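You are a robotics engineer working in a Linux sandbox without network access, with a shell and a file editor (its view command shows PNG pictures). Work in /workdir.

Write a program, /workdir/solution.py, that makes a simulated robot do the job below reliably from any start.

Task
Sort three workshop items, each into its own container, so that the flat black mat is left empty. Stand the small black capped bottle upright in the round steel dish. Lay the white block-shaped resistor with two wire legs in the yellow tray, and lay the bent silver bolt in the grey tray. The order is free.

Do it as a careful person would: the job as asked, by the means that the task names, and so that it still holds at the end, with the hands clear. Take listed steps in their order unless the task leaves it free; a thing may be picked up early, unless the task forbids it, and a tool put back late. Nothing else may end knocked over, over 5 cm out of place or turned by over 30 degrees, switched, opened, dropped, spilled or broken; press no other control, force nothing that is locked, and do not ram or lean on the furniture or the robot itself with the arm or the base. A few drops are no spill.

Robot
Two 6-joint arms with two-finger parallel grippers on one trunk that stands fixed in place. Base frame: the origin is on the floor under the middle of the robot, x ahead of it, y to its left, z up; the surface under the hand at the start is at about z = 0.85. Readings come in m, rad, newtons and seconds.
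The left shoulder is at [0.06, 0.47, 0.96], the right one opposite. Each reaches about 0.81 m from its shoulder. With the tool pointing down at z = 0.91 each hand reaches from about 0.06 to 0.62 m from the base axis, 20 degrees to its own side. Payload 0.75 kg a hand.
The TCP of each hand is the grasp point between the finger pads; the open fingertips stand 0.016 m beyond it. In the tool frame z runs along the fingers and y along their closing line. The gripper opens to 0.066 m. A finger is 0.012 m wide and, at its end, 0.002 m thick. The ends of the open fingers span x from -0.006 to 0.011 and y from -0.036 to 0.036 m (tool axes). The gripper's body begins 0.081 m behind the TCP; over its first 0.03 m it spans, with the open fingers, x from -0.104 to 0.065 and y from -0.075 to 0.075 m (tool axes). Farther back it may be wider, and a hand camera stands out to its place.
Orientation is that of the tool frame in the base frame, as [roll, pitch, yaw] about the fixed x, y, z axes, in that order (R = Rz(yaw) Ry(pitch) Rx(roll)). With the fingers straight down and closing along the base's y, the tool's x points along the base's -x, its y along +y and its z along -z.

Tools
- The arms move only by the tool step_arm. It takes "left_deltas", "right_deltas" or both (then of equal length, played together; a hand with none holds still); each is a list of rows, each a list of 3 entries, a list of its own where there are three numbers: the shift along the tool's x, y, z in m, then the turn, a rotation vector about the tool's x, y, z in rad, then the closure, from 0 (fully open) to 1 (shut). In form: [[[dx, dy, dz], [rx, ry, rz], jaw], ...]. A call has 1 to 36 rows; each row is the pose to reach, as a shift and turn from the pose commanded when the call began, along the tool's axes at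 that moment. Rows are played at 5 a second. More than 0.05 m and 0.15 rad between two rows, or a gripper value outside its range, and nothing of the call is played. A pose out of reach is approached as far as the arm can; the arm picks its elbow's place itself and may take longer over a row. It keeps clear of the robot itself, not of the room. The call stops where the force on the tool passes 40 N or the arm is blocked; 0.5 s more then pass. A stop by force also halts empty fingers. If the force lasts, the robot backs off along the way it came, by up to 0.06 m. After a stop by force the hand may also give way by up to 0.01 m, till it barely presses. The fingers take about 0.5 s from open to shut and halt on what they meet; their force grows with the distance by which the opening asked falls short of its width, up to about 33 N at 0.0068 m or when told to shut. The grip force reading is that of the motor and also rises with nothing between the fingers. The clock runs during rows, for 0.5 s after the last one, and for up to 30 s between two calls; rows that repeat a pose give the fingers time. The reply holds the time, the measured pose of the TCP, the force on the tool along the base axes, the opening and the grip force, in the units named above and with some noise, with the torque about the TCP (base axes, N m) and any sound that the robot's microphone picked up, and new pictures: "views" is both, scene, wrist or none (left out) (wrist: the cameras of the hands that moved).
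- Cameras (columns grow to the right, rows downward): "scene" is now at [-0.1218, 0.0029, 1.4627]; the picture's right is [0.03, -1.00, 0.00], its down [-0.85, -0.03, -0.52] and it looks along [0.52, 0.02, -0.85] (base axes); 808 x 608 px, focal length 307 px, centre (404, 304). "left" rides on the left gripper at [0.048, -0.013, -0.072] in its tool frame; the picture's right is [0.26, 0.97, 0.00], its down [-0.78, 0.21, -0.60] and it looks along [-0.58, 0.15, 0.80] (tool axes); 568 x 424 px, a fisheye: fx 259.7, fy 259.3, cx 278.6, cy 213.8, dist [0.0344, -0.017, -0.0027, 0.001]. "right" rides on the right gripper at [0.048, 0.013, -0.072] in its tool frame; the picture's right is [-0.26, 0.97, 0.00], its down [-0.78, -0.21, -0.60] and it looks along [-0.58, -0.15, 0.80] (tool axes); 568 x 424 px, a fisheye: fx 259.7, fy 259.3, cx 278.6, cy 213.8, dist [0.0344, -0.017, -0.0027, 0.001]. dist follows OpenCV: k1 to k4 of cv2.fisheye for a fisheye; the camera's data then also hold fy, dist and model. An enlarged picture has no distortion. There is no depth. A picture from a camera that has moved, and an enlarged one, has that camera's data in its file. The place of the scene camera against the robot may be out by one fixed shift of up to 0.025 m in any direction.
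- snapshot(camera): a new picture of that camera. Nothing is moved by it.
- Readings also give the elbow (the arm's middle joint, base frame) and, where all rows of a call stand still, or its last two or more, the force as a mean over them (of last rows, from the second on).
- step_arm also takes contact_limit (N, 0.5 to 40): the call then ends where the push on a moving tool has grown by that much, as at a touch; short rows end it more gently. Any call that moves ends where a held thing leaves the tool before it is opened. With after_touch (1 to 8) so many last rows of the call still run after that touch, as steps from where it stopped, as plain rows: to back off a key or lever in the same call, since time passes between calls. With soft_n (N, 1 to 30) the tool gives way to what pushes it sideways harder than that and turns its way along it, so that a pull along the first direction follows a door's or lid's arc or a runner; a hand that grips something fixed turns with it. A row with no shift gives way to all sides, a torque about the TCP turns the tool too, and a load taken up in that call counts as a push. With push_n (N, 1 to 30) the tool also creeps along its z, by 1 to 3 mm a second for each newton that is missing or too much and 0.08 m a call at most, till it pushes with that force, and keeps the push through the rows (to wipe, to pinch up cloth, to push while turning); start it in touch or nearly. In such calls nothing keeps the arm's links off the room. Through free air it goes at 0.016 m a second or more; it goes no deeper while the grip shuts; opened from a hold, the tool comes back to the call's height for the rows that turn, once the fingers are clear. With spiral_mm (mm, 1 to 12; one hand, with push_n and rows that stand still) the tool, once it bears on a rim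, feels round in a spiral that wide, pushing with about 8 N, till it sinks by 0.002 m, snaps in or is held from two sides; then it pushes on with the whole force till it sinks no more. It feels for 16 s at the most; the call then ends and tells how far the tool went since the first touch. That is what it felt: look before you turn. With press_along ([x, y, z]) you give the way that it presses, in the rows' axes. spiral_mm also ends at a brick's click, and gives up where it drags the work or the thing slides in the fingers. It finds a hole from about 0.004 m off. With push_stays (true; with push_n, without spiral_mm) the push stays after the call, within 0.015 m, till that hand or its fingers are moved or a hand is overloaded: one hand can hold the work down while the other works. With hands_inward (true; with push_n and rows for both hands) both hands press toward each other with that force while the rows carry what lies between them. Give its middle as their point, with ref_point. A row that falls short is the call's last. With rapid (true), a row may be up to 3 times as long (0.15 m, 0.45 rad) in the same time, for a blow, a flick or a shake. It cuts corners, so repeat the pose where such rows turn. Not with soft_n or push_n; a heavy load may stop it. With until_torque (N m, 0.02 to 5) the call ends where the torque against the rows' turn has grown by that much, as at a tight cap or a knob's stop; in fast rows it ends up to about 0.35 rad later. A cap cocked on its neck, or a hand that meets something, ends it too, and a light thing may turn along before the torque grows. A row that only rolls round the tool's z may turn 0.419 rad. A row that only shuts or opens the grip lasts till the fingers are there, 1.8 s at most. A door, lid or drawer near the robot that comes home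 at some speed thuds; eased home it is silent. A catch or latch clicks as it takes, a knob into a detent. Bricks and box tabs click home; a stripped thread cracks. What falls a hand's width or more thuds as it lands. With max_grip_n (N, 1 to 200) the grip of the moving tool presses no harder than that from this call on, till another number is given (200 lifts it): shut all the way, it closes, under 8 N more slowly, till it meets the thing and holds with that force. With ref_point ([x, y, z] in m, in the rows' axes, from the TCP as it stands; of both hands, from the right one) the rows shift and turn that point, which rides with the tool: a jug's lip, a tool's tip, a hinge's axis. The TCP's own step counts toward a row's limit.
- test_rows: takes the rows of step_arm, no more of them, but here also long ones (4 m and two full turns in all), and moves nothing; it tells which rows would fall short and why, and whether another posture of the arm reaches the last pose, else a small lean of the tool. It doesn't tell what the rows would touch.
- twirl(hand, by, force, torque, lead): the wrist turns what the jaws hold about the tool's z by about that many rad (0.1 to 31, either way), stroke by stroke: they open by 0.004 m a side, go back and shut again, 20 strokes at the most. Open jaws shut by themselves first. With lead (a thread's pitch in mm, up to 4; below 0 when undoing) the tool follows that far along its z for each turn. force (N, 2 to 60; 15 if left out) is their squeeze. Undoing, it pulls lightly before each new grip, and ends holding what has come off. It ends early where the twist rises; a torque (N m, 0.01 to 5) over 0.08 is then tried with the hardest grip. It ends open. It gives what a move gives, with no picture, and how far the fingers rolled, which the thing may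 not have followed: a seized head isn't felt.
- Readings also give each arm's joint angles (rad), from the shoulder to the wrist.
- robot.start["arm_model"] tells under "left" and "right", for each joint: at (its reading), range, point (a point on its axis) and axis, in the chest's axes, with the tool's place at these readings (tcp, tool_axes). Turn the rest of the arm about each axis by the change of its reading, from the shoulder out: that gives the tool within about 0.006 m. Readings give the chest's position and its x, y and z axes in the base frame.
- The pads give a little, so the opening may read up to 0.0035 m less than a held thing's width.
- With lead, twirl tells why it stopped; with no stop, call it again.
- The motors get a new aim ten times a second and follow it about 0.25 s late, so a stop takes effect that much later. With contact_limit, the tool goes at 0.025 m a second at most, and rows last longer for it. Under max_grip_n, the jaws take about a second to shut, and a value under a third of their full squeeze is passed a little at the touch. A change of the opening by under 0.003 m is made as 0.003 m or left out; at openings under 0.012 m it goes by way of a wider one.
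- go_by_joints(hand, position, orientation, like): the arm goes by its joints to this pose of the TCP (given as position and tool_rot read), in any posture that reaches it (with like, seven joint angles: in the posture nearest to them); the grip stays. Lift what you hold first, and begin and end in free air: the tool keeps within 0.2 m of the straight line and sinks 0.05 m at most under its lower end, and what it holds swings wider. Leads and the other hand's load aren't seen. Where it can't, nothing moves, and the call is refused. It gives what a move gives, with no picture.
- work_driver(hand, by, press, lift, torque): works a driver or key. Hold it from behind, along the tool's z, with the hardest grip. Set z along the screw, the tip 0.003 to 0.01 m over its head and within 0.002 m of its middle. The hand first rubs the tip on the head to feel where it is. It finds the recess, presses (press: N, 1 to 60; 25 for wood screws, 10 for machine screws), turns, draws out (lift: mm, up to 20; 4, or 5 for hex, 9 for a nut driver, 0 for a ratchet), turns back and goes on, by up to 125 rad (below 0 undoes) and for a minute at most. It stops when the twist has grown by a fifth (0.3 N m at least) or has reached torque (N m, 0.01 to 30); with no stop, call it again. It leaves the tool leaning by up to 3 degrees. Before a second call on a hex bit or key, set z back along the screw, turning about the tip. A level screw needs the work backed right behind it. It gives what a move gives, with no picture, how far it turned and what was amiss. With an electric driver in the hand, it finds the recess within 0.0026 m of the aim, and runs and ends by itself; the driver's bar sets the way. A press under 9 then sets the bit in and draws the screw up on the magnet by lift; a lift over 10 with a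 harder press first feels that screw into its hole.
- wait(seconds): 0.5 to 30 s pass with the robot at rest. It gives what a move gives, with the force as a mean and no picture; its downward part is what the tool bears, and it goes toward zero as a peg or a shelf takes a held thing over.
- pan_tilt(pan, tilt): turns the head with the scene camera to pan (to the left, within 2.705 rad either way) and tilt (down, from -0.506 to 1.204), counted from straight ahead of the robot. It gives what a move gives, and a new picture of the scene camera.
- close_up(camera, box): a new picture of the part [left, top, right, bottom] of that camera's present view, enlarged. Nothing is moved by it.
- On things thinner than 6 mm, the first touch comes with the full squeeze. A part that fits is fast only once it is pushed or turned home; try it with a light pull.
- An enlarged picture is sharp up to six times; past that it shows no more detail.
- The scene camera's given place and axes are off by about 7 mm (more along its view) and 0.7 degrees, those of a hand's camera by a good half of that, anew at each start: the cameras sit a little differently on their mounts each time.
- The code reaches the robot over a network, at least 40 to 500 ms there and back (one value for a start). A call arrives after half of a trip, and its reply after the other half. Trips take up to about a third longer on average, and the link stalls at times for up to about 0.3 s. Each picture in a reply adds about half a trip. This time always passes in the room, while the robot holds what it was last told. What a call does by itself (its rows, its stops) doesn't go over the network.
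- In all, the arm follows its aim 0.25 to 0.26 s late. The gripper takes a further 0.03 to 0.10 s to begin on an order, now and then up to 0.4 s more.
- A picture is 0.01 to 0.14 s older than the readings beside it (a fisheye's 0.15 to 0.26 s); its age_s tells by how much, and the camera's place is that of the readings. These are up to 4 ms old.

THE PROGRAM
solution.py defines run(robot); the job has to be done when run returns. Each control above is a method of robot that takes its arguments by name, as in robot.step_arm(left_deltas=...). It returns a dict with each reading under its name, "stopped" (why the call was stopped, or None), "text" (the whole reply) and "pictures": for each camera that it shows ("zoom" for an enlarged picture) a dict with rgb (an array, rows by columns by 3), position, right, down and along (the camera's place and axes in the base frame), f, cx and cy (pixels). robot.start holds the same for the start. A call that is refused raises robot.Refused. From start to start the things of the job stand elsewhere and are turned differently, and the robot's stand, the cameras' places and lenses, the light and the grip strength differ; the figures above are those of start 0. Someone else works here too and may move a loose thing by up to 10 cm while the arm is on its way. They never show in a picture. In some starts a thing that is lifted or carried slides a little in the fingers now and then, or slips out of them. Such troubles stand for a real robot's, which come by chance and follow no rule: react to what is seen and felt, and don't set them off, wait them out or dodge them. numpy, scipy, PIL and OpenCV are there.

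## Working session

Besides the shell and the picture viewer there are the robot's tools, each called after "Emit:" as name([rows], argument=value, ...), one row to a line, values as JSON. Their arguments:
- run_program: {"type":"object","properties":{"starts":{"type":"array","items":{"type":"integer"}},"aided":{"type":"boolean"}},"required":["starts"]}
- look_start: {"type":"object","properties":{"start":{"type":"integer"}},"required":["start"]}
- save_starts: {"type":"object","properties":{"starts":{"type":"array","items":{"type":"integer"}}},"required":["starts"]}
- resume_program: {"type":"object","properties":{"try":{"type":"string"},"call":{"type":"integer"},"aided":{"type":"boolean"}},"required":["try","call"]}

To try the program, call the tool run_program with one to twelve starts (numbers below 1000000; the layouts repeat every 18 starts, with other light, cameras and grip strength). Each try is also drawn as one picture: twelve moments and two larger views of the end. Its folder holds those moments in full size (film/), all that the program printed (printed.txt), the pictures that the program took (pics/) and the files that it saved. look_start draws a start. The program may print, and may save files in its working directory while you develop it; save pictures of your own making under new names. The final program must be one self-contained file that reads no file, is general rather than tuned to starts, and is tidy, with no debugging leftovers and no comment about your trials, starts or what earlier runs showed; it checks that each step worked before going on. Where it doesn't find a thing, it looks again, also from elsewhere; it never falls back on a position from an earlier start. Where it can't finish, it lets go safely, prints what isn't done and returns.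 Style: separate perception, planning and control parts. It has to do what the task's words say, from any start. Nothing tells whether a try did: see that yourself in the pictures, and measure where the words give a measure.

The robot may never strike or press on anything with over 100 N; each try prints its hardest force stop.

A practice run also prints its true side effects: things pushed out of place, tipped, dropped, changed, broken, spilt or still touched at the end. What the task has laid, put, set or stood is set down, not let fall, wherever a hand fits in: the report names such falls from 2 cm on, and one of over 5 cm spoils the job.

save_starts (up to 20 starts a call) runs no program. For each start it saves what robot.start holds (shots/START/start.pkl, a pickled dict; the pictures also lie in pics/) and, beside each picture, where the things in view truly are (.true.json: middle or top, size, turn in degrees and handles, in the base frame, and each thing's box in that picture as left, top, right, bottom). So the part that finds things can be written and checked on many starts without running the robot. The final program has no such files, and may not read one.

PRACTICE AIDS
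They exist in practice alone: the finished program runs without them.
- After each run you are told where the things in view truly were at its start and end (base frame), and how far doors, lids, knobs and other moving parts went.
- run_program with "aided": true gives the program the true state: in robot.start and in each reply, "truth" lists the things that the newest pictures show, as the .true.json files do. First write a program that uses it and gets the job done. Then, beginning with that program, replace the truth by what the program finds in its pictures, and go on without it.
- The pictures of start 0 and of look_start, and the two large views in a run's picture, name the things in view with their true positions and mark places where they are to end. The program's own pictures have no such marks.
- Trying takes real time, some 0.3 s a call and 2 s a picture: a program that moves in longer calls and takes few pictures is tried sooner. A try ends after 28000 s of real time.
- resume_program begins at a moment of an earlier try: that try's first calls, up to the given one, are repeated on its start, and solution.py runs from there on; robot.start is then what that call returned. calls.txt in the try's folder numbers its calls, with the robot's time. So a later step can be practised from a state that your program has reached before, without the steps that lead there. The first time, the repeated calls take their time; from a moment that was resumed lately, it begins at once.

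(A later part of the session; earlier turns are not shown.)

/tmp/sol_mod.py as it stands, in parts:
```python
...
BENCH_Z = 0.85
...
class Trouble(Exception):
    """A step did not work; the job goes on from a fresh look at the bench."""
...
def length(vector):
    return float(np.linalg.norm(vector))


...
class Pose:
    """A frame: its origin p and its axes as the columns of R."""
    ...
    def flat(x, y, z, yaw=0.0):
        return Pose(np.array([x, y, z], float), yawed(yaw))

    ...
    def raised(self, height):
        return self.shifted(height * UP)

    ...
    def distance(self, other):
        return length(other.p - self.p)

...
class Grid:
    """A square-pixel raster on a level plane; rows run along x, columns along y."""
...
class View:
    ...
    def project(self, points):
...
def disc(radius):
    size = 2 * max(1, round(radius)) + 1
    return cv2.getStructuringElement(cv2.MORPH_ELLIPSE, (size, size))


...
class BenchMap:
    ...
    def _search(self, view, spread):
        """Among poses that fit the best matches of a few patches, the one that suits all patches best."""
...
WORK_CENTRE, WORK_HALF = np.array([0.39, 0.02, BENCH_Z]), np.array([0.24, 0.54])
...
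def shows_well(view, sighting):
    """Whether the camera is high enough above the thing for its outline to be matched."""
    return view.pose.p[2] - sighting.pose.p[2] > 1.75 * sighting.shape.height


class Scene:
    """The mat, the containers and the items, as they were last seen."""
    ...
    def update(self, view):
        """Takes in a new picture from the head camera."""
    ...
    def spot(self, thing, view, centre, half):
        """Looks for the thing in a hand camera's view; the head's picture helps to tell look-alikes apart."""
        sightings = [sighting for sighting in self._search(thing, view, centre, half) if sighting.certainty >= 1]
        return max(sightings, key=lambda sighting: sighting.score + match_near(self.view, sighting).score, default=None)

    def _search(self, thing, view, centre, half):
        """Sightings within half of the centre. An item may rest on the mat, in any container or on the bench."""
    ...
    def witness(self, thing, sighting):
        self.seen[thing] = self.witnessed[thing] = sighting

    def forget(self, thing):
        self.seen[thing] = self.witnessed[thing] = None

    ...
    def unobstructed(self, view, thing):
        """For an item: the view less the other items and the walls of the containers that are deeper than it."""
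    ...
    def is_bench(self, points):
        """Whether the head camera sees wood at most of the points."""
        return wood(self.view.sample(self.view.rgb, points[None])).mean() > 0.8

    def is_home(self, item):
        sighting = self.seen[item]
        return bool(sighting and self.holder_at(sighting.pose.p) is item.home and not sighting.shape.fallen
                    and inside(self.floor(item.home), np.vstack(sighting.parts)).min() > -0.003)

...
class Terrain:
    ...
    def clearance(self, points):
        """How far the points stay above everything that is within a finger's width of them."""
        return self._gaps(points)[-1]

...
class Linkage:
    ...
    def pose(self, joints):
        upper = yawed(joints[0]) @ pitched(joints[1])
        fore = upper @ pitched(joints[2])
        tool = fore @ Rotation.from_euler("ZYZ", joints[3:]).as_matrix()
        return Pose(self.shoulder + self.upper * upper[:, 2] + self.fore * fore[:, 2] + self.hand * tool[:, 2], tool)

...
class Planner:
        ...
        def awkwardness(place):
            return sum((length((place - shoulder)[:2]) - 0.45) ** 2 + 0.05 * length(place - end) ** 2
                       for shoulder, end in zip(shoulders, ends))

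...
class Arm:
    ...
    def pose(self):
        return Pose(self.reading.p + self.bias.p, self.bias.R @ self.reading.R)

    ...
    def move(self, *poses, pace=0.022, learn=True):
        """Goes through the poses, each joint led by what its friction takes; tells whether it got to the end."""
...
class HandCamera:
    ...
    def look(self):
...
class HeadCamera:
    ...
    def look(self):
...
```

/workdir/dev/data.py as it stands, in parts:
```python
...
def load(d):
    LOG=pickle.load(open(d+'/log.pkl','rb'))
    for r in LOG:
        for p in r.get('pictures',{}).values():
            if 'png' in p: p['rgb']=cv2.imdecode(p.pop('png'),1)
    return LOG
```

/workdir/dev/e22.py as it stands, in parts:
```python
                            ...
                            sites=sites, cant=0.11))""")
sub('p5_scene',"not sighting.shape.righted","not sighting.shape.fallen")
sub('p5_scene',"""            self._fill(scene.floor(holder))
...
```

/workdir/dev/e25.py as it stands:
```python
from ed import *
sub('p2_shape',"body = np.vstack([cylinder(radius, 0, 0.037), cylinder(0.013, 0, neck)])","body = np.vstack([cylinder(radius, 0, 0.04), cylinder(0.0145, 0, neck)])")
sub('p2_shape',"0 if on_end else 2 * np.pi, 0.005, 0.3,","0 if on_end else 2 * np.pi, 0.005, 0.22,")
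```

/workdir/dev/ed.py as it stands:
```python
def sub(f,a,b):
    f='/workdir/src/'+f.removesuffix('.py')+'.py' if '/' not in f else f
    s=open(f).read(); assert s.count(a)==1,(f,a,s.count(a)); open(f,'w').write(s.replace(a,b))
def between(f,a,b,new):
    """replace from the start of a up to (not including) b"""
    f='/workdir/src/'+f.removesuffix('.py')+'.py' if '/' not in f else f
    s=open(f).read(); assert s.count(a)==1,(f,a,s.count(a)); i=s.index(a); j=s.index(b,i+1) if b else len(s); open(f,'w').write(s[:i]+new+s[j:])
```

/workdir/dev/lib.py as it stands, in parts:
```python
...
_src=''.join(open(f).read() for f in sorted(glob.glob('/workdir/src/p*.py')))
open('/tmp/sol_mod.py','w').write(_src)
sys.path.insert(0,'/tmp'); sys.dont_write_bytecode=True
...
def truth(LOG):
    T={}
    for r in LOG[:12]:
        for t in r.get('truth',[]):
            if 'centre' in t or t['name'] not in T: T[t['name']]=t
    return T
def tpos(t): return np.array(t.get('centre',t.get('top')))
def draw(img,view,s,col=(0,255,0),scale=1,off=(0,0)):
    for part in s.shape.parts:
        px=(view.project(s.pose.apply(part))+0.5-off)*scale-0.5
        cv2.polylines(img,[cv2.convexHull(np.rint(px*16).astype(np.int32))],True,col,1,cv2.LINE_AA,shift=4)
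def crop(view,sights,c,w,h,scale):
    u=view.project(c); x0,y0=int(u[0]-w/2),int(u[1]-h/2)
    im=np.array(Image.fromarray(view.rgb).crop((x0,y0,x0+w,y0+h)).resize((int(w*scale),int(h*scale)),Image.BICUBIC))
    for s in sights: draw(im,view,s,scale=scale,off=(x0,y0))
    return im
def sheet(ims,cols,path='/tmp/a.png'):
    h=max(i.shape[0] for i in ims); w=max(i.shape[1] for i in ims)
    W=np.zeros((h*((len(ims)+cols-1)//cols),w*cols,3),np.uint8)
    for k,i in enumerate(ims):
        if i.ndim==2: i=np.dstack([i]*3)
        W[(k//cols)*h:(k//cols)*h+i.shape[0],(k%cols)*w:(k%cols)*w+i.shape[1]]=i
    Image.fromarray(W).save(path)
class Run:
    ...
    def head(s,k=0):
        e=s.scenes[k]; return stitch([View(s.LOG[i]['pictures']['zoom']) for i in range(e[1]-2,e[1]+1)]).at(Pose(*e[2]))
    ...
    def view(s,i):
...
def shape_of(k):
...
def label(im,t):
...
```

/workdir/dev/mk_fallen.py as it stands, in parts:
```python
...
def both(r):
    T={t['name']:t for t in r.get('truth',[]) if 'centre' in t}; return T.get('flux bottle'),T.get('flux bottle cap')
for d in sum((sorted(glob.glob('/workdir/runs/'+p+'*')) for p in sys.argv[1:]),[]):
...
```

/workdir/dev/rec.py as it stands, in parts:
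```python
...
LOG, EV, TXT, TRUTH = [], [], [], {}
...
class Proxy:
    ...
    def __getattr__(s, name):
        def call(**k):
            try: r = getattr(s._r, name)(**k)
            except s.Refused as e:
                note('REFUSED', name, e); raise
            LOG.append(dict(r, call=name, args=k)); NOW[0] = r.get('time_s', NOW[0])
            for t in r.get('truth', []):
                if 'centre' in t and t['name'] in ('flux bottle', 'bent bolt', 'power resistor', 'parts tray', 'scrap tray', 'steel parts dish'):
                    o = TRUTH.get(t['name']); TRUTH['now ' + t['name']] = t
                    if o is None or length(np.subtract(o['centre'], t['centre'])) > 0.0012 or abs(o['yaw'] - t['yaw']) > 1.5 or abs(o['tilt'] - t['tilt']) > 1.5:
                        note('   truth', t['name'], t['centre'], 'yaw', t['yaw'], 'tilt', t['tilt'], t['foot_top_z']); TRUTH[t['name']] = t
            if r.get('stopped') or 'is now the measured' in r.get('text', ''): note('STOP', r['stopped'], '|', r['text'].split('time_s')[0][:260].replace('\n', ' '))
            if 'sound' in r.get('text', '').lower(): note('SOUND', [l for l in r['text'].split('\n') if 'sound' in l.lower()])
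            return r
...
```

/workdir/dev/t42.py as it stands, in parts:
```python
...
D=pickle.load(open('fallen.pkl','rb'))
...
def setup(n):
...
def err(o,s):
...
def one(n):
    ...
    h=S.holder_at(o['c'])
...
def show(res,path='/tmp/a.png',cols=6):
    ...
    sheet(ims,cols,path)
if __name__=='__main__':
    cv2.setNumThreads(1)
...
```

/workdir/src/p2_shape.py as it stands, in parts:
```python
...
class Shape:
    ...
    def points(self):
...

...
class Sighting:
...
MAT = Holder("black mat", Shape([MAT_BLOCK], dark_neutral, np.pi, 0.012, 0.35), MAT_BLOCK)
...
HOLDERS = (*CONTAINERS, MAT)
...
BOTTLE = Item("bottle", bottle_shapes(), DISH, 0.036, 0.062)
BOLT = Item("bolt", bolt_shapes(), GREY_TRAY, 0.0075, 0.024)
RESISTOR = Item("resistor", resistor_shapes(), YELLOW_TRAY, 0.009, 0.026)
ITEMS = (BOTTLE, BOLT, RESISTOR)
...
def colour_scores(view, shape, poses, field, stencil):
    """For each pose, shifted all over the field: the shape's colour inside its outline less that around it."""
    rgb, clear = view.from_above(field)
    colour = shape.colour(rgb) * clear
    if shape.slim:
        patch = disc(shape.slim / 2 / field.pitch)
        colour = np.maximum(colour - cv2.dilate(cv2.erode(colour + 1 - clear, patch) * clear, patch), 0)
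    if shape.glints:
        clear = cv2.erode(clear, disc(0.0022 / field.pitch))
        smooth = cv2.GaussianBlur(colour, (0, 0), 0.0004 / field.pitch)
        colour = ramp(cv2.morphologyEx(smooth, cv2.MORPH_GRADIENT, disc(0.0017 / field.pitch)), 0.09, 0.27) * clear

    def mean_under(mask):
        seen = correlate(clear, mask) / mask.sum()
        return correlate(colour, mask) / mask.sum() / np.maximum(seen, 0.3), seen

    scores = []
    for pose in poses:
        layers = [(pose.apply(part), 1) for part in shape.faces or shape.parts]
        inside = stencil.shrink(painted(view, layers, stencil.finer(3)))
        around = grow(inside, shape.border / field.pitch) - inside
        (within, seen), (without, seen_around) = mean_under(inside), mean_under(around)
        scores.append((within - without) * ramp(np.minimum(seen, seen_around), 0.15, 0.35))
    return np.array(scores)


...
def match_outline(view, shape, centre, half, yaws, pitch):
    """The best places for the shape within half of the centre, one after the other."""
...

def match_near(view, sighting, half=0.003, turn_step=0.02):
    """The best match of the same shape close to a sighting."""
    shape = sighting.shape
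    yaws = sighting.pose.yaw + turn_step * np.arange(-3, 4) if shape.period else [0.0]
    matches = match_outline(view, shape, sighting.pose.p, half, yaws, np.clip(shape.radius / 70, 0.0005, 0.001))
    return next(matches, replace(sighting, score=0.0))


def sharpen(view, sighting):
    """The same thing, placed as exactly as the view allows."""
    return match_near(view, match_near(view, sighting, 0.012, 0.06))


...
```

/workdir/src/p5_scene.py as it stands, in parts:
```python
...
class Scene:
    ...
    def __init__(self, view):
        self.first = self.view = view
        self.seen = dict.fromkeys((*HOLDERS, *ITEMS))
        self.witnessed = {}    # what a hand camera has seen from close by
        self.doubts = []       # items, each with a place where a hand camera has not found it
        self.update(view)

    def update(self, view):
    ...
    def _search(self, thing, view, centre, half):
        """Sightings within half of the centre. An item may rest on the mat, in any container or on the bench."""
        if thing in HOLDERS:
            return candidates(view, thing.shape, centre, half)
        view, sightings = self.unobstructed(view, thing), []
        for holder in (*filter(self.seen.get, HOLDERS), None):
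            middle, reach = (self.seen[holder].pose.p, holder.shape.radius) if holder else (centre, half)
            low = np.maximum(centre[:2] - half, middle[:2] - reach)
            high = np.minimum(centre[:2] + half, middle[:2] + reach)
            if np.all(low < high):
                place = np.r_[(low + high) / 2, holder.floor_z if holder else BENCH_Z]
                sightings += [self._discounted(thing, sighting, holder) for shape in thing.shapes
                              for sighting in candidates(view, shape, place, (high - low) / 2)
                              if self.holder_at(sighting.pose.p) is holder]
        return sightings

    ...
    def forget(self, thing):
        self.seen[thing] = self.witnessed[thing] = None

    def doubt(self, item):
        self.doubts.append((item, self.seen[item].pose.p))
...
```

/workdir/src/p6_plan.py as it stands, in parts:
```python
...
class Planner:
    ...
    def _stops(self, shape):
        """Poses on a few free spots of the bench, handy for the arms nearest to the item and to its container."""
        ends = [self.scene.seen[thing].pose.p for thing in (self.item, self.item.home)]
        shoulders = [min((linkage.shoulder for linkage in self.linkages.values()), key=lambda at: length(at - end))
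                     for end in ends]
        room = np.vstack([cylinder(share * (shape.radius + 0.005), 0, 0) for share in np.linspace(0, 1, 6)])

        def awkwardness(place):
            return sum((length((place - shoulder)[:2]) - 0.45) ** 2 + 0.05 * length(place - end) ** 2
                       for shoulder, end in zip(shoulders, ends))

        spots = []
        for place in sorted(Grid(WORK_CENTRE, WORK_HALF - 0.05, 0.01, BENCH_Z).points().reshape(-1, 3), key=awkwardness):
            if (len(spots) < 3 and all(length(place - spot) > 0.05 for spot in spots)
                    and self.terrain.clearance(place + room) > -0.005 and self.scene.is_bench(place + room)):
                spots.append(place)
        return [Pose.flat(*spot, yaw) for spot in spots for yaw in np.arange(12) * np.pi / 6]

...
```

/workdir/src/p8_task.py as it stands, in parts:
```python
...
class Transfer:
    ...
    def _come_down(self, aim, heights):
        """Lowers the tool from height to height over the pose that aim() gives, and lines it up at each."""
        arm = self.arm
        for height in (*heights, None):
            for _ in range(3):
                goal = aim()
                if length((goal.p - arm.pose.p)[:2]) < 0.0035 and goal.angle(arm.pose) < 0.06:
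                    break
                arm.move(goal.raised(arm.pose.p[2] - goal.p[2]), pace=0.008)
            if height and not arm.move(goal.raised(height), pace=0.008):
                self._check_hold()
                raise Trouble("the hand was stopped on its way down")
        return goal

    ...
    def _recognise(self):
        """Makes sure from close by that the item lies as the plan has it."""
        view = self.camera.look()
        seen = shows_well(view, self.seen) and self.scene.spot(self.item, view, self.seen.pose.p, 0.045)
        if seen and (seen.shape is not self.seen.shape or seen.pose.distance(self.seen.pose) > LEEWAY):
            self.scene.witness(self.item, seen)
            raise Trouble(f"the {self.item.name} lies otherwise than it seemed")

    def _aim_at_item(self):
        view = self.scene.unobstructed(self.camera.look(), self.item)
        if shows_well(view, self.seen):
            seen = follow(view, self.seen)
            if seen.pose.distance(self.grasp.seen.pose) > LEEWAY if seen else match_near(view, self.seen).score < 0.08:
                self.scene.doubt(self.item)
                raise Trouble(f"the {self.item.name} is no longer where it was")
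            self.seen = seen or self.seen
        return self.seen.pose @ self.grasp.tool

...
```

```bash
cd /workdir/dev; cat > t45.py <<'E'
from t42 import *
import cProfile,pstats
cv2.setNumThreads(1)
for n in (39,8):
    p=cProfile.Profile(); p.enable(); r=one(n); p.disable(); print(D[n]['kind'],r[1],r[4])
    st=pstats.Stats(p); import io; s=io.StringIO(); st.stream=s; st.sort_stats('cumtime').print_stats(22); print('\n'.join(l[:140] for l in s.getvalue().split('\n')[6:30]))
E
python t45.py
cat > t46.py <<'E'
from t42 import *
res=pickle.load(open('/tmp/res.pkl','rb')); ids=list(map(int,sys.argv[1:]))
show([r for r in res if r[0] in ids],cols=4)
for i in ids: print(i,D[i]['kind'],D[i]['c'],np.degrees(np.arccos(D[i]['ax'][2])))
E
python t46.py 91 144 145 33 62 120 135 154
```

```text
hand (2.695836325069409, np.float64(-0.15399249527148218), np.float64(1.8753996225264584)) 17.649165630340576
        1    0.000    0.000   17.728   17.728 /workdir/dev/t42.py:15(one)
        1    0.000    0.000   17.648   17.648 /tmp/sol_mod.py:856(spot)
      272    0.035    0.000   17.570    0.065 /tmp/sol_mod.py:534(match_outline)
        1    0.004    0.004   16.592   16.592 /tmp/sol_mod.py:861(_search)
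      161    0.001    0.000   14.752    0.092 {built-in method builtins.next}
      111    0.002    0.000   14.749    0.133 /tmp/sol_mod.py:555(match_near)
       14    0.001    0.000   14.028    1.002 /tmp/sol_mod.py:568(candidates)
      125    0.064    0.001   11.586    0.093 /tmp/sol_mod.py:485(colour_scores)
       42    0.002    0.000   11.192    0.266 /tmp/sol_mod.py:563(sharpen)
     6438    0.006    0.000    7.148    0.001 /tmp/sol_mod.py:481(correlate)
     6438    7.142    0.001    7.142    0.001 {matchTemplate}
      125    0.097    0.001    5.807    0.046 /tmp/sol_mod.py:511(edge_scores)
     2146    0.037    0.000    3.918    0.002 /tmp/sol_mod.py:497(mean_under)
     1218    3.474    0.003    3.474    0.003 {dilate}
      125    3.070    0.025    3.070    0.025 {erode}
       19    0.001    0.000    2.542    0.134 /tmp/sol_mod.py:877(_discounted)
1386/1332    0.002    0.000    1.066    0.001 {built-in method builtins.max}
        8    0.000    0.000    1.056    0.132 /tmp/sol_mod.py:859(<lambda>)
      250    0.007    0.000    0.981    0.004 /tmp/sol_mod.py:191(from_above)
    25444    0.921    0.000    0.921    0.000 {method 'reduce' of 'numpy.ufunc' objects}
      330    0.370    0.001    0.601    0.002 /tmp/sol_mod.py:173(project)
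     2146    0.102    0.000    0.587    0.000 /tmp/sol_mod.py:466(painted)


head (1.2558421513074516, np.float64(-0.15399249527148218), np.float64(0.25072095110056525)) 53.77866506576538
        1    0.000    0.000   53.880   53.880 /workdir/dev/t42.py:15(one)
        1    0.000    0.000   53.778   53.778 /tmp/sol_mod.py:850(_find)
        1    0.013    0.013   53.778   53.778 /tmp/sol_mod.py:861(_search)
      606    0.225    0.000   53.562    0.088 /tmp/sol_mod.py:534(match_outline)
       35    0.002    0.000   46.623    1.332 /tmp/sol_mod.py:568(candidates)
      331    0.001    0.000   32.717    0.099 {built-in method builtins.next}
      234    0.005    0.000   32.705    0.140 /tmp/sol_mod.py:555(match_near)
      269    0.228    0.001   29.030    0.108 /tmp/sol_mod.py:485(colour_scores)
    15834    0.018    0.000   26.942    0.002 /tmp/sol_mod.py:481(correlate)
    15834   26.925    0.002   26.925    0.002 {matchTemplate}
       89    0.005    0.000   25.728    0.289 /tmp/sol_mod.py:563(sharpen)
      269    0.381    0.001   23.548    0.088 /tmp/sol_mod.py:511(edge_scores)
     5278    0.233    0.000   11.567    0.002 /tmp/sol_mod.py:497(mean_under)
     2965    7.853    0.003    7.853    0.003 {dilate}
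       63    0.002    0.000    7.093    0.113 /tmp/sol_mod.py:877(_discounted)
      269    6.831    0.025    6.831    0.025 {erode}
      538    0.020    0.000    2.902    0.005 /tmp/sol_mod.py:191(from_above)
    61968    2.642    0.000    2.642    0.000 {method 'reduce' of 'numpy.ufunc' objects}
     2415    0.004    0.000    1.601    0.001 {method 'max' of 'numpy.ndarray' objects}
     5278    0.260    0.000    1.471    0.000 /tmp/sol_mod.py:466(painted)
      608    0.012    0.000    1.282    0.002 /tmp/sol_mod.py:128(points)


91 hand [0.43 0.2  0.89] 0.0
144 hand [0.42 0.03 0.88] 0.0
145 hand [0.36 0.14 0.89] 0.0
33 hand [0.39 0.13 0.87] 89.99999999999999
62 hand [0.44 0.35 0.88] 89.99999999999999
120 hand [0.46 0.2  0.88] 89.99999999999999
135 hand [0.42 0.27 0.89] 123.00000000000001
154 hand [0.39 0.22 0.88] 89.99999999999999
```

View /tmp/a.png

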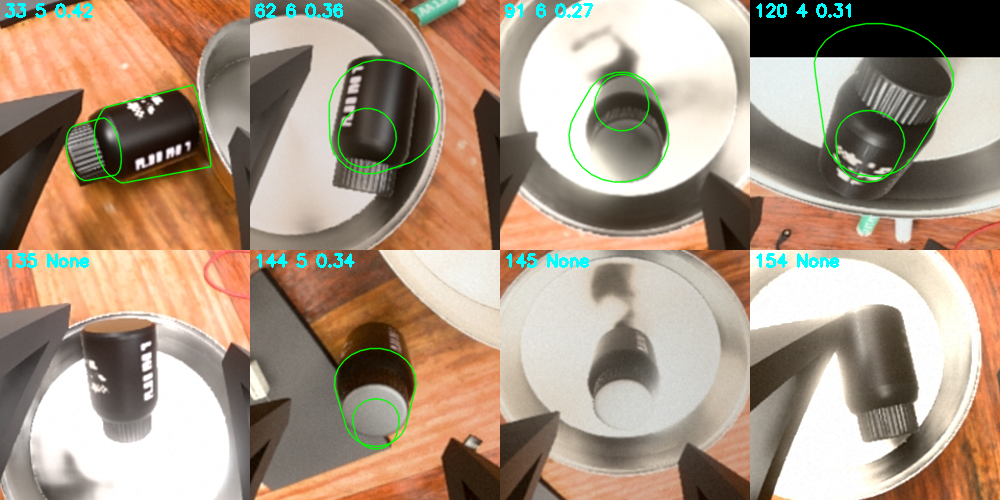

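```bash
cd /workdir/dev; cat > e26.py <<'E'
from ed import *
sub('p2_shape',"patch = disc(shape.slim / 2 / field.pitch)","patch = np.ones((round(shape.slim / field.pitch) | 1,) * 2)")
sub('p2_shape','''def match_near(view, sighting, half=0.003, turn_step=0.02):
    """The best match of the same shape close to a sighting."""
    shape = sighting.shape
    yaws = sighting.pose.yaw + turn_step * np.arange(-3, 4) if shape.period else [0.0]
    matches = match_outline(view, shape, sighting.pose.p, half, yaws, np.clip(shape.radius / 70, 0.0005, 0.001))
''','''def match_near(view, sighting, half=0.003, turn_step=0.02, coarseness=1.0):
    """The best match of the same shape close to a sighting."""
    shape = sighting.shape
    yaws = sighting.pose.yaw + turn_step * np.arange(-3, 4) if shape.period else [0.0]
    pitch = coarseness * np.clip(shape.radius / 70, 0.0005, 0.001)
    matches = match_outline(view, shape, sighting.pose.p, half, yaws, pitch)
''')
sub('p2_shape',"match_near(view, sighting, 0.012, 0.06))","match_near(view, sighting, 0.012, 0.06, 2.0))")
E
python e26.py
cat > t47.py <<'E'
# table of all hypotheses for every saved view
from t42 import *
def table(n):
    o,S,v=setup(n); t0=time.time(); S.handled={BOTTLE}
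    c,h=(WORK_CENTRE,WORK_HALF) if o['kind']=='head' else (np.r_[o['c'][:2]+0.005,0.85],0.045)
    out=[]
    for s in S._search(BOTTLE,v,c,h):
        out.append((BOTTLE.shapes.index(s.shape),s.score,match_near(S.unobstructed(S.view,BOTTLE),s).score if o['kind']=='hand' and s.score>0.12 else 0,err(o,s),s.pose.p,s.pose.R))
    return n,out,time.time()-t0
if __name__=='__main__':
    cv2.setNumThreads(1)
    idx=[n for n,o in enumerate(D) if len(sys.argv)<2 or o['kind'] in sys.argv[1]]
    res=Pool(2).map(table,idx,2); pickle.dump(res,open('/tmp/tab.pkl','wb')); print(np.mean([r[2] for r in res]))
E
python t45.py | grep -v "^$" | head -30; (python t47.py > /tmp/t47.out 2>&1 &) ; ls ../runs | sed 's/_start.*//' | uniq -c; cat data.py
```

```text
hand (2.646068098521371, np.float64(-0.15399249527148218), np.float64(1.797229117062979)) 10.073669195175171
        1    0.000    0.000   10.154   10.154 /workdir/dev/t42.py:15(one)
        1    0.000    0.000   10.073   10.073 /tmp/sol_mod.py:857(spot)
      274    0.038    0.000    9.985    0.036 /tmp/sol_mod.py:534(match_outline)
        1    0.004    0.004    9.437    9.437 /tmp/sol_mod.py:862(_search)
       14    0.001    0.000    7.775    0.555 /tmp/sol_mod.py:569(candidates)
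      162    0.001    0.000    7.210    0.045 {built-in method builtins.next}
      112    0.002    0.000    7.206    0.064 /tmp/sol_mod.py:555(match_near)
     6480    0.005    0.000    5.944    0.001 /tmp/sol_mod.py:481(correlate)
     6480    5.939    0.001    5.939    0.001 {matchTemplate}
      126    0.096    0.001    5.354    0.042 /tmp/sol_mod.py:511(edge_scores)
       42    0.002    0.000    4.980    0.119 /tmp/sol_mod.py:564(sharpen)
      126    0.043    0.000    4.450    0.035 /tmp/sol_mod.py:485(colour_scores)
     2160    0.030    0.000    3.208    0.001 /tmp/sol_mod.py:497(mean_under)
       20    0.001    0.000    1.636    0.082 /tmp/sol_mod.py:878(_discounted)
      252    0.007    0.000    0.935    0.004 /tmp/sol_mod.py:191(from_above)
    25619    0.776    0.000    0.776    0.000 {method 'reduce' of 'numpy.ufunc' objects}
1270/1224    0.001    0.000    0.646    0.001 {built-in method builtins.max}
        8    0.000    0.000    0.636    0.080 /tmp/sol_mod.py:860(<lambda>)
     2160    0.103    0.000    0.575    0.000 /tmp/sol_mod.py:466(painted)
      336    0.346    0.001    0.539    0.002 /tmp/sol_mod.py:173(project)
     1206    0.159    0.000    0.450    0.000 /tmp/sol_mod.py:475(edge_field)
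     1086    0.002    0.000    0.363    0.000 {method 'max' of 'numpy.ndarray' objects}
head (1.2322665253498604, np.float64(-0.15399249527148218), np.float64(0.14323346158815128)) 34.643524408340454
        1    0.000    0.000   34.737   34.737 /workdir/dev/t42.py:15(one)
        1    0.000    0.000   34.643   34.643 /tmp/sol_mod.py:851(_find)
        1    0.007    0.007   34.643   34.643 /tmp/sol_mod.py:862(_search)
      604    0.270    0.000   34.440    0.057 /tmp/sol_mod.py:534(match_outline)
       35    0.002    0.000   30.398    0.869 /tmp/sol_mod.py:569(candidates)
    15792    0.016    0.000   22.663    0.001 /tmp/sol_mod.py:481(correlate)
      1 002
      2 003
      7 004
      1 005
      4 006
      8 007
     10 008
      5 009
      6 010
     12 011
     12 012
      6 013
import pickle,cv2,glob
def load(d):
    LOG=pickle.load(open(d+'/log.pkl','rb'))
    for r in LOG:
        for p in r.get('pictures',{}).values():
            if 'png' in p: p['rgb']=cv2.imdecode(p.pop('png'),1)
    return LOG
```

```bash
cd /workdir; grep -h TROUBLE runs/01[12]*/dev.txt | sed 's/.*TROUBLE//' | sort | uniq -c; python - <<'E'
import glob,re,numpy as np
z=[]
for f in glob.glob('runs/01[12]*/dev.txt'):
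    for l in open(f):
        m=re.search(r'move \w tip \[(.*?)\] err \[(.*?)\]',l)
        if m and 'CUT' not in l:
            t=[float(x) for x in m.group(1).split()]; e=[float(x) for x in m.group(2).split()]
            if t[2]<930: z.append((e[2],f,l[:110]))
z.sort(); print(len(z)); [print(a[1].split('/')[1],a[2]) for a in z[-8:]]
E
cat dev/t33.py; cat dev/s.py
```

```text
      3  the bottle is no longer where it was
      4  the bottle is not in the fingers
      3  the bottle is out of reach
      1  the bottle lies otherwise than it seemed
1179
012_start81 [19 44s]  move l tip [442.6  64.2 881.1] err [-0.7 -2.6  4.7] 0.5deg F [ 3. -2.  5.] op 62.1 

011_start58 [49 98s]  move l tip [367.7 233.6 875.4] err [ 0.5 -0.2  4.9] 0.7deg F [-1.  4. 17.] op 61.5 

011_start68 [101 208s]  move r tip [421.  -16.5 855.3] err [1.7 1.7 4.9] 0.7deg F [ 8. 10. 12.] op 26.1 

011_start62 [128 248s]  move r tip [229.3   4.4 846.2] err [0.1 0.  5. ] 0.0deg F [-2. -4. 12.] op 26.2 

012_start81 [99 174s]  move l tip [280. -40. 869.] err [ 2.1 -0.6  5. ] 0.3deg F [-9. 21. -2.] op 7.8 

011_start64 [40 73s]  move l tip [308.7 211.8 894.4] err [ 1.3 -1.3  5.1] 0.7deg F [ 1. -2. 16.] op 34.6 

011_start58 [68 132s]  move l tip [411.6 193.4 896.2] err [ 1.9 -0.8  6.2] 0.9deg F [ 3.  0. 10.] op 33.9 

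011_start58 [69 134s]  move l tip [413.6 192.5 893.3] err [ 2.4 -1.1  8.7] 1.1deg F [ 2.  1. 10.] op 33.9 

from lib import *
import sys
def scene_of(R,k=0):
    v=R.head(k); S=Scene.__new__(Scene); S.view=v; S.first=R.head(0); S.seen={t:R.seen(t.name,k) for t in (*HOLDERS,*ITEMS)}; S.witnessed={}; S.doubts=[]
    return S
def links(R): return {h:Linkage(R.LOG[0]['arm_model'][h],R.LOG[0]['chest position']) for h in SIDES}
def chain(L,S,it):
    rc=RELAY_COST; out=[]
    for n in range(3):
        t0=time.time(); P=Planner(L,S,it); c=P.next_move(rc)
        if not c: out.append('none'); break
        g,t=c.grasp,c.target; tool=g.seen.pose@g.tool
        out.append('%s %s %.1f+%.1f l%.0f r%.0f%s %s%s'%(it.name[:4],g.hand[0],g.cost,c.cost-g.cost,np.degrees(np.arccos(min(1,-tool.R[2,2]))),np.degrees(np.arcsin(tool.R[2,1])),'' if g.opening==it.opening else ' NARROW','' if t.holder else 'RELAY %s y%.0f'%(t.pose.p[:2],np.degrees(t.pose.yaw)),' %.0fs'%(time.time()-t0) if time.time()-t0>2 else ''))
        S.seen[it]=Sighting(g.shape,t.pose,1)
        if t.holder: break
        rc*=3
    return out
if __name__=='__main__':
  for st in sys.argv[1:]:
    R=Run(st); S=scene_of(R); L=links(R)
    print(st,' | '.join(x for it in ITEMS for x in chain(L,S,it)),flush=True)
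import sys,glob,re
# short digest of runs: python s.py <run number or prefix> [regex]
pat=re.compile(sys.argv[2] if len(sys.argv)>2 else r'SLIDE|MOVED|PLAN|TROUBLE|STOP|SOUND|LOST|REFUSED|Error|CUT|line ')
for d in sorted(glob.glob('/workdir/runs/'+sys.argv[1]+'*')):
    try: L=open(d+'/dev.txt').read().split('\n')
    except FileNotFoundError: print(d,'no log'); continue
    print('==',d.split('/')[-1],'fails',sum('PLACE FAILED' in l for l in L),'looks',sum(' look ' in l for l in L))
    for l in L:
        if pat.search(l): print(l[:210])
```

```bash
cd /workdir/dev; cat > e27.py <<'E'
from ed import *
sub('p5_scene','''        self.doubts = []       # items, each with a place where a hand camera has not found it
''','''        self.doubts = []       # items, each with a place where a hand camera has not found it
        self.handled = set()   # items that may have fallen over
''')
sub('p5_scene','''        view, sightings = self.unobstructed(view, thing), []
''','''        view, sightings = self.unobstructed(view, thing), []
        shapes = [shape for shape in thing.shapes if thing in self.handled or not shape.fallen]
''')
sub('p5_scene',"for shape in thing.shapes\n                              for sighting","for shape in shapes\n                              for sighting")
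sub('p5_scene','''        self.seen[thing] = self.witnessed[thing] = None
''','''        self.seen[thing] = self.witnessed[thing] = None
        self.handled.add(thing)
''')
between('p8_task','''        view = self.camera.look()
        seen = shows_well''','''    def _aim_at_item''','''        view = self.camera.look()
        seen = shows_well(view, self.seen) and self.scene.spot(self.item, view, self.seen.pose.p, 0.045)
        if seen and seen.certainty > 1.15 * sharpen(self.scene.unobstructed(view, self.item), self.seen).certainty:
            self.scene.witness(self.item, seen)
            raise Trouble(f"the {self.item.name} lies otherwise than it seemed")

''')
sub('p8_task','''            if height and not arm.move(goal.raised(height), pace=0.008):
''','''            if height and (not arm.move(goal.raised(height), pace=0.008) or arm.pose.p[2] > goal.p[2] + height + 0.012):
''')
sub('p6_plan','''                    and self.terrain.clearance(place + room) > -0.005 and self.scene.is_bench(place + room)):''',
'''                    and self.terrain.clearance(place + room) > -0.005
                    and all(self.scene.is_bench(place + room - [edge, 0, 0]) for edge in (0, 0.05))):''')
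sub('t33.py'.replace('t33.py','/workdir/dev/t33.py'),"S.doubts=[]","S.doubts=[]; S.handled=set()")
sub('/workdir/dev/t42.py',"S.doubts=[]","S.doubts=[]; S.handled={BOTTLE}")
E
python t33.py $(seq 58 75) > /tmp/plans_before.txt; python e27.py; python t33.py $(seq 58 75) > /tmp/plans_after.txt; diff /tmp/plans_before.txt /tmp/plans_after.txt; cat /tmp/t47.out
```

```text
1c1
< 58 bott l 1.0+0.8 l30 r0  | bolt r 0.2+0.0 l6 r0  | resi r 0.2+0.8 l6 r0 
---
> 58 bott l 1.0+0.8 l30 r0  2s | bolt r 0.2+0.0 l6 r0  | resi r 0.2+0.8 l6 r0 
5,6c5,6
< 62 bott l 0.0+0.0 l0 r0  | bolt l 0.0+0.3 l6 r0  | resi l 0.0+2.5 l0 r0 RELAY [0.23 0.  ] y90 13s | resi r 0.0+0.4 l6 r0 
< 63 bott l 0.1+0.1 l12 r0  | bolt r 0.5+0.1 l12 r0  | resi l 0.0+2.7 l6 r0 RELAY [ 0.29 -0.05] y120 6s | resi r 0.0+1.0 l0 r0 
---
> 62 bott l 0.0+0.0 l0 r0  | bolt l 0.0+0.3 l6 r0  | resi l 0.0+2.5 l0 r0 RELAY [0.25 0.  ] y90 14s | resi r 0.0+0.4 l6 r0 
> 63 bott l 0.1+0.1 l12 r0  | bolt r 0.5+0.1 l12 r0  | resi l 0.1+2.6 l12 r0 RELAY [ 0.3  -0.06] y120 5s | resi r 0.0+1.0 l0 r0 
8c8
< 65 bott l 0.7+0.3 l18 r0  2s | bolt r 0.0+0.0 l0 r0  | resi r 0.0+0.8 l0 r0 
---
> 65 bott l 0.7+0.3 l18 r0  | bolt r 0.0+0.0 l0 r0  | resi r 0.0+0.8 l0 r0 
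14,15c14,15
< 71 bott l 0.5+0.5 l24 r0  2s | bolt r 0.0+0.0 l0 r0  | resi r 0.0+0.4 l0 r0 
< 72 bott l 0.0+0.0 l0 r0  | bolt l 1.1+0.4 l18 r0  | resi l 0.0+2.5 l0 r0 RELAY [0.25 0.  ] y90 13s | resi r 0.0+0.5 l6 r0 
---
> 71 bott l 0.5+0.5 l24 r0  | bolt r 0.0+0.0 l0 r0  | resi r 0.0+0.4 l0 r0 
> 72 bott l 0.0+0.0 l0 r0  | bolt l 1.1+0.4 l18 r0  | resi l 0.0+2.5 l0 r0 RELAY [0.27 0.  ] y90 9s | resi r 0.0+0.5 l6 r0 
18c18
< 75 bott l 0.0+0.0 l0 r0  | bolt l 0.5+0.7 l24 r0  | resi l 0.0+2.5 l0 r0 RELAY [0.28 0.01] y90 10s | resi r 0.3+0.7 l18 r0 
---
> 75 bott l 0.0+0.0 l0 r0  | bolt l 0.5+0.7 l24 r0  | resi l 1.4+2.2 l30 r-5  5s
```

```bash
cd /workdir/dev; cat > e28.py <<'E'
from ed import *
between('p6_plan','''        def awkwardness(place):''','''        return [Pose.flat(*spot, yaw)''','''        def awkwardness(place):
            return sum((length((place - shoulder)[:2]) - 0.45) ** 2 + 0.05 * length(place - end) ** 2
                       for shoulder, end in zip(shoulders, ends))

        def is_free(place):
            toward_edge = place - [1.5 * shape.height, 0, 0]
            return (self.terrain.clearance(place + room) > -0.005
                    and self.scene.is_bench(place + room) and self.scene.is_bench(toward_edge + room))

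        spots, places = [], Grid(WORK_CENTRE, WORK_HALF - 0.05, 0.01, BENCH_Z).points().reshape(-1, 3)
        for place in sorted(places, key=awkwardness):
            if len(spots) < 3 and all(length(place - spot) > 0.05 for spot in spots) and is_free(place):
                spots.append(place)
''')
E
python e28.py; python t33.py 62 63 72 75; cat /tmp/t47.out
```

```text
62 bott l 0.0+0.0 l0 r0  | bolt l 0.0+0.3 l6 r0  | resi l 0.0+2.5 l0 r0 RELAY [0.23 0.  ] y90 12s | resi r 0.0+0.4 l6 r0 
63 bott l 0.1+0.1 l12 r0  | bolt r 0.5+0.1 l12 r0  | resi l 0.0+2.7 l6 r0 RELAY [ 0.29 -0.05] y120 5s | resi r 0.0+1.0 l0 r0 
72 bott l 0.0+0.0 l0 r0  | bolt l 1.1+0.4 l18 r0  | resi l 0.0+2.5 l0 r0 RELAY [0.25 0.  ] y90 10s | resi r 0.0+0.5 l6 r0 
75 bott l 0.0+0.0 l0 r0  | bolt l 0.5+0.7 l24 r0  | resi l 0.0+2.5 l0 r0 RELAY [0.28 0.01] y90 8s | resi r 0.3+0.7 l18 r0 
```

```bash
cd /workdir/dev; cat > t48.py <<'E'
# replay the perception of normal runs with the present code
from lib import *
import sys
from multiprocessing import Pool
NAMES={BOTTLE:'flux bottle',BOLT:'bent bolt',RESISTOR:'power resistor'}
def true_at(R,i,name):
    for r in R.LOG[i::-1]:
        for t in r.get('truth',[]):
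            if t['name']==name and 'centre' in t: return t
def one(d):
    R=Run(d); out=[]; S=None; plan=None
    for e in R.EV:
        if e[0]=='scene':
            k=R.scenes.index(e) if False else [q[1] for q in R.scenes].index(e[1]); v=R.head(k)
            if S is None: S=Scene(v); off=(S.seen[MAT].pose.p-tpos(next(t for n,t in truth(R.LOG).items() if 'mat' in n.split())))*[1,1,0]
            else: S.update(v)
            for t in (*HOLDERS,*ITEMS):
                o=e[3][t.name]; s=S.seen[t]
                out.append(('head',k,t.name,o and (o[0][1],o[2]),s and (t.shapes.index(s.shape) if t in ITEMS else 0,s.score),o and s and length(o[1][0]-s.pose.p)*1e3,t in ITEMS and S.is_home(t)))
        elif e[0]=='plan': plan=e; item=next(t for t in ITEMS if t.name==e[2][0]); first=True
        elif e[0]=='follow' and e[1] in R.looks and plan and e[2][0]==item.name:
            sh=shape_of(e[2]); s0=Sighting(sh,Pose(*e[3]),0); placed=length(s0.pose.p-plan[5][0])<1e-6
            if placed: S.forget(item)
            v=S.unobstructed(R.view(e[1]),item); s=sharpen(v,s0)
            if first and not placed:
                first=False; q=S.spot(item,R.view(e[1]),s0.pose.p,0.045)
                out.append(('spot',e[1],item.name,q and q.certainty,s.certainty))
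            t=true_at(R,e[1],NAMES[item])
            out.append(('placed' if placed else 'aim',e[1],item.name,e[5],s.score,(s.pose.p-e[4][0])[:2]*1e3,(e[4][0]-off-t['centre'])[:2]*1e3,(s.pose.p-off-t['centre'])[:2]*1e3))
            if placed and s.certainty>=1 and s.pose.distance(s0.pose)<0.012: S.witness(item,s)
    return d.split('start')[-1],out
if __name__=='__main__':
    cv2.setNumThreads(1)
    ds=[d for p in sys.argv[1:] for d in sorted(glob.glob('/workdir/runs/'+p+'*'))]
    pickle.dump(Pool(2).map(one,ds,1),open('/tmp/reg.pkl','wb'))
E
python - <<'E'
import sys; sys.path.insert(0,'/workdir/dev')
from lib import *
R=Run('70'); print(list(truth(R.LOG)))
E
sleep 500; cat /tmp/t47.out
```

```text
['flux bottle', 'dish', 'power resistor', 'parts tray', 'bent bolt', 'scrap tray', 'brass standoff', 'capacitor', 'control knob', 'flux bottle cap', 'desoldering braid', 'new carbon filter', 'steel parts dish', 'lamp board', 'case lid', 'board brush', 'brass wool', 'brass wool pot', 'probe lead', 'solder dispenser', 'spliced wire', 'battery']
```

```bash
cd /workdir/dev; python - <<'E'
from ed import *
sub('/workdir/dev/t48.py',"off=(S.seen[MAT].pose.p-tpos(next(t for n,t in truth(R.LOG).items() if 'mat' in n.split())))*[1,1,0]","off=(S.seen[RESISTOR].pose.p-tpos(truth(R.LOG)['power resistor']))*[1,1,0]")
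E
while pgrep -f t47.py >/dev/null; do sleep 5; done; cat /tmp/t47.out
```

```text
17.060267196511322
```

```bash
cd /workdir/dev; (python t48.py 011 012 > /tmp/t48.out 2>&1 &); cat > t49.py <<'E'
from t42 import *
T=pickle.load(open('/tmp/tab.pkl','rb'))
def good(e): return e[0]<6.5 and e[2]<20
def evaluate(sure,verbose=False,w=1.0):
    out={}
    for n,hs,t in T:
        o=D[n]; k=(o['kind'],'fallen' if o['ax'][2]<0.9 else 'standing')
        c=[h for h in hs if h[1]>=sure[h[0]]]
        b=max(c,key=lambda h:(h[1]+w*h[2])/sure[h[0]],default=None)
        r='none' if b is None else 'ok' if good(b[3]) else 'near' if b[3][0]<25 else 'far'
        out.setdefault(k,{}).setdefault(r,[]).append(n)
        if verbose and r!='ok':
            g=max([h for h in hs if good(h[3])],key=lambda h:h[1],default=None)
            print(n,k,'tilt %.0f'%np.degrees(np.arccos(o['ax'][2])),r,b and 's%d %.2f+%.2f e%.0f/%.0f'%(b[0],b[1],b[2],b[3][0],b[3][2]),'| true',g and 's%d %.2f+%.2f'%(g[0],g[1],g[2]))
    print(sure,{k[0]+' '+k[1][:4]:{r:len(v) for r,v in d.items()} for k,d in sorted(out.items())})
if __name__=='__main__':
    evaluate([0.22]*7,True)
    evaluate([0.2,0.21,0.22,0.22,0.22,0.22,0.3])
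    evaluate([0.18,0.2,0.22,0.21,0.21,0.22,0.3])
    evaluate([0.16,0.2,0.22,0.21,0.21,0.22,0.3])
E
python t49.py
```

```text
Traceback (most recent call last):
  File "/workdir/dev/t49.py", line 1, in <module>
    from t42 import *
  File "/workdir/dev/t42.py", line 1, in <module>
    from lib import *
  File "/workdir/dev/lib.py", line 9, in <module>
    np.set_printoptions(suppress=True,precision=2,linewidth=200)
    ^^
NameError: name 'np' is not defined
```

```bash
cd /workdir/dev; sed -i "s#^open('/tmp/sol_mod.py','w').write(_src)#import os; open('/tmp/sol_mod.%d'%os.getpid(),'w').write(_src); os.replace('/tmp/sol_mod.%d'%os.getpid(),'/tmp/sol_mod.py')#" lib.py; sleep 3; cat /tmp/t48.out; pgrep -f t48.py | wc -l; python t49.py
```

```text
3
0 ('head', 'fallen') tilt 90 none None | true None
4 ('head', 'standing') tilt 0 near s5 0.59+0.00 e8/118 | true s0 0.45+0.00
7 ('head', 'fallen') tilt 69 near s3 0.25+0.00 e12/7 | true None
12 ('head', 'standing') tilt 0 near s5 0.53+0.00 e0/118 | true s0 0.49+0.00
26 ('head', 'fallen') tilt 90 far s1 0.32+0.00 e381/77 | true None
30 ('head', 'fallen') tilt 90 near s5 0.33+0.00 e14/30 | true s1 0.29+0.00
33 ('hand', 'fallen') tilt 90 near s5 0.43+0.08 e12/33 | true None
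34 ('head', 'fallen') tilt 90 near s5 0.38+0.00 e13/33 | true s1 0.38+0.00
45 ('head', 'fallen') tilt 90 near s5 0.48+0.00 e22/150 | true s1 0.47+0.00
49 ('head', 'fallen') tilt 90 near s5 0.49+0.00 e7/152 | true s1 0.49+0.00
57 ('head', 'fallen') tilt 90 near s5 0.50+0.00 e13/152 | true s1 0.42+0.00
61 ('head', 'fallen') tilt 90 near s5 0.45+0.00 e14/152 | true s1 0.42+0.00
65 ('head', 'fallen') tilt 90 near s5 0.46+0.00 e20/150 | true s1 0.45+0.00
80 ('head', 'fallen') tilt 180 near s5 0.55+0.00 e8/62 | true s6 0.51+0.00
84 ('head', 'fallen') tilt 90 near s5 0.48+0.00 e17/32 | true s4 0.44+0.00
88 ('head', 'standing') tilt 0 near s5 0.56+0.00 e7/118 | true s0 0.41+0.00
91 ('hand', 'standing') tilt 0 near s6 0.27+0.30 e6/180 | true None
96 ('head', 'fallen') tilt 90 near s1 0.34+0.00 e15/1 | true s1 0.33+0.00
104 ('head', 'fallen') tilt 90 near s1 0.32+0.00 e9/174 | true None
112 ('head', 'standing') tilt 0 near s5 0.62+0.00 e6/118 | true s0 0.39+0.00
119 ('head', 'fallen') tilt 90 near s5 0.39+0.00 e17/143 | true s1 0.39+0.00
120 ('hand', 'fallen') tilt 90 near s4 0.31+0.31 e2/162 | true None
123 ('head', 'fallen') tilt 90 near s5 0.41+0.00 e16/147 | true None
129 ('head', 'standing') tilt 0 near s5 0.59+0.00 e8/118 | true s0 0.42+0.00
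132 ('head', 'standing') tilt 0 near s2 0.40+0.00 e10/62 | true s0 0.33+0.00
135 ('hand', 'fallen') tilt 123 none None | true s4 0.20+0.32
141 ('head', 'standing') tilt 0 near s5 0.59+0.00 e8/118 | true s0 0.40+0.00
142 ('head', 'standing') tilt 0 near s5 0.44+0.00 e3/118 | true s0 0.41+0.00
144 ('hand', 'standing') tilt 0 near s5 0.34+0.21 e23/118 | true None
145 ('hand', 'standing') tilt 0 none None | true None
146 ('head', 'standing') tilt 0 near s5 0.48+0.00 e3/118 | true s0 0.33+0.00
147 ('head', 'standing') tilt 0 near s5 0.53+0.00 e4/118 | true None
151 ('head', 'standing') tilt 0 near s5 0.60+0.00 e3/118 | true s0 0.40+0.00
152 ('head', 'standing') tilt 0 near s5 0.53+0.00 e4/118 | true s0 0.40+0.00
154 ('hand', 'fallen') tilt 90 none None | true s4 0.22+0.29
157 ('head', 'standing') tilt 0 near s5 0.60+0.00 e6/118 | true s0 0.38+0.00
158 ('head', 'fallen') tilt 90 near s5 0.47+0.00 e15/31 | true s1 0.45+0.00
[0.22, 0.22, 0.22, 0.22, 0.22, 0.22, 0.22] {'hand fall': {'ok': 88, 'near': 2, 'none': 2}, 'hand stan': {'ok': 15, 'near': 2, 'none': 1}, 'head fall': {'none': 1, 'near': 15, 'ok': 19, 'far': 1}, 'head stan': {'near': 13}}
[0.2, 0.21, 0.22, 0.22, 0.22, 0.22, 0.3] {'hand fall': {'ok': 88, 'near': 4}, 'hand stan': {'ok': 15, 'near': 2, 'none': 1}, 'head fall': {'far': 3, 'near': 8, 'ok': 25}, 'head stan': {'near': 11, 'ok': 2}}
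[0.18, 0.2, 0.22, 0.21, 0.21, 0.22, 0.3] {'hand fall': {'ok': 88, 'near': 4}, 'hand stan': {'ok': 15, 'near': 2, 'none': 1}, 'head fall': {'far': 3, 'near': 7, 'ok': 26}, 'head stan': {'near': 11, 'ok': 2}}
[0.16, 0.2, 0.22, 0.21, 0.21, 0.22, 0.3] {'hand fall': {'ok': 88, 'near': 4}, 'hand stan': {'ok': 15, 'near': 2, 'none': 1}, 'head fall': {'far': 3, 'near': 9, 'ok': 24}, 'head stan': {'ok': 5, 'near': 8}}
```

```bash
cd /workdir/dev; cat > t50.py <<'E'
from t49 import *
ims=[]
for n in map(int,sys.argv[1:]):
    o,S,v=setup(n); hs=next(h for m,h,t in T if m==n)
    b=max(hs,key=lambda h:h[1]); g=max([h for h in hs if good(h[3])],key=lambda h:h[1],default=None)
    w=120 if o['kind']=='head' else 240
    im=crop(v,[],o['c'],w,w,250/w); u=v.project(o['c']); off=(int(u[0]-w/2),int(u[1]-w/2))
    for h,col in ((b,(255,0,0)),(g,(0,255,0))):
        if h: draw(im,v,Sighting(BOTTLE.shapes[h[0]],Pose(h[4],h[5]),0),col,250/w,off)
    ims.append(label(im,'%d'%n))
sheet(ims,4)
E
python t50.py 4 88 112 141 147 151 45 57 119 123 26 0
```

```text
(no output)
```

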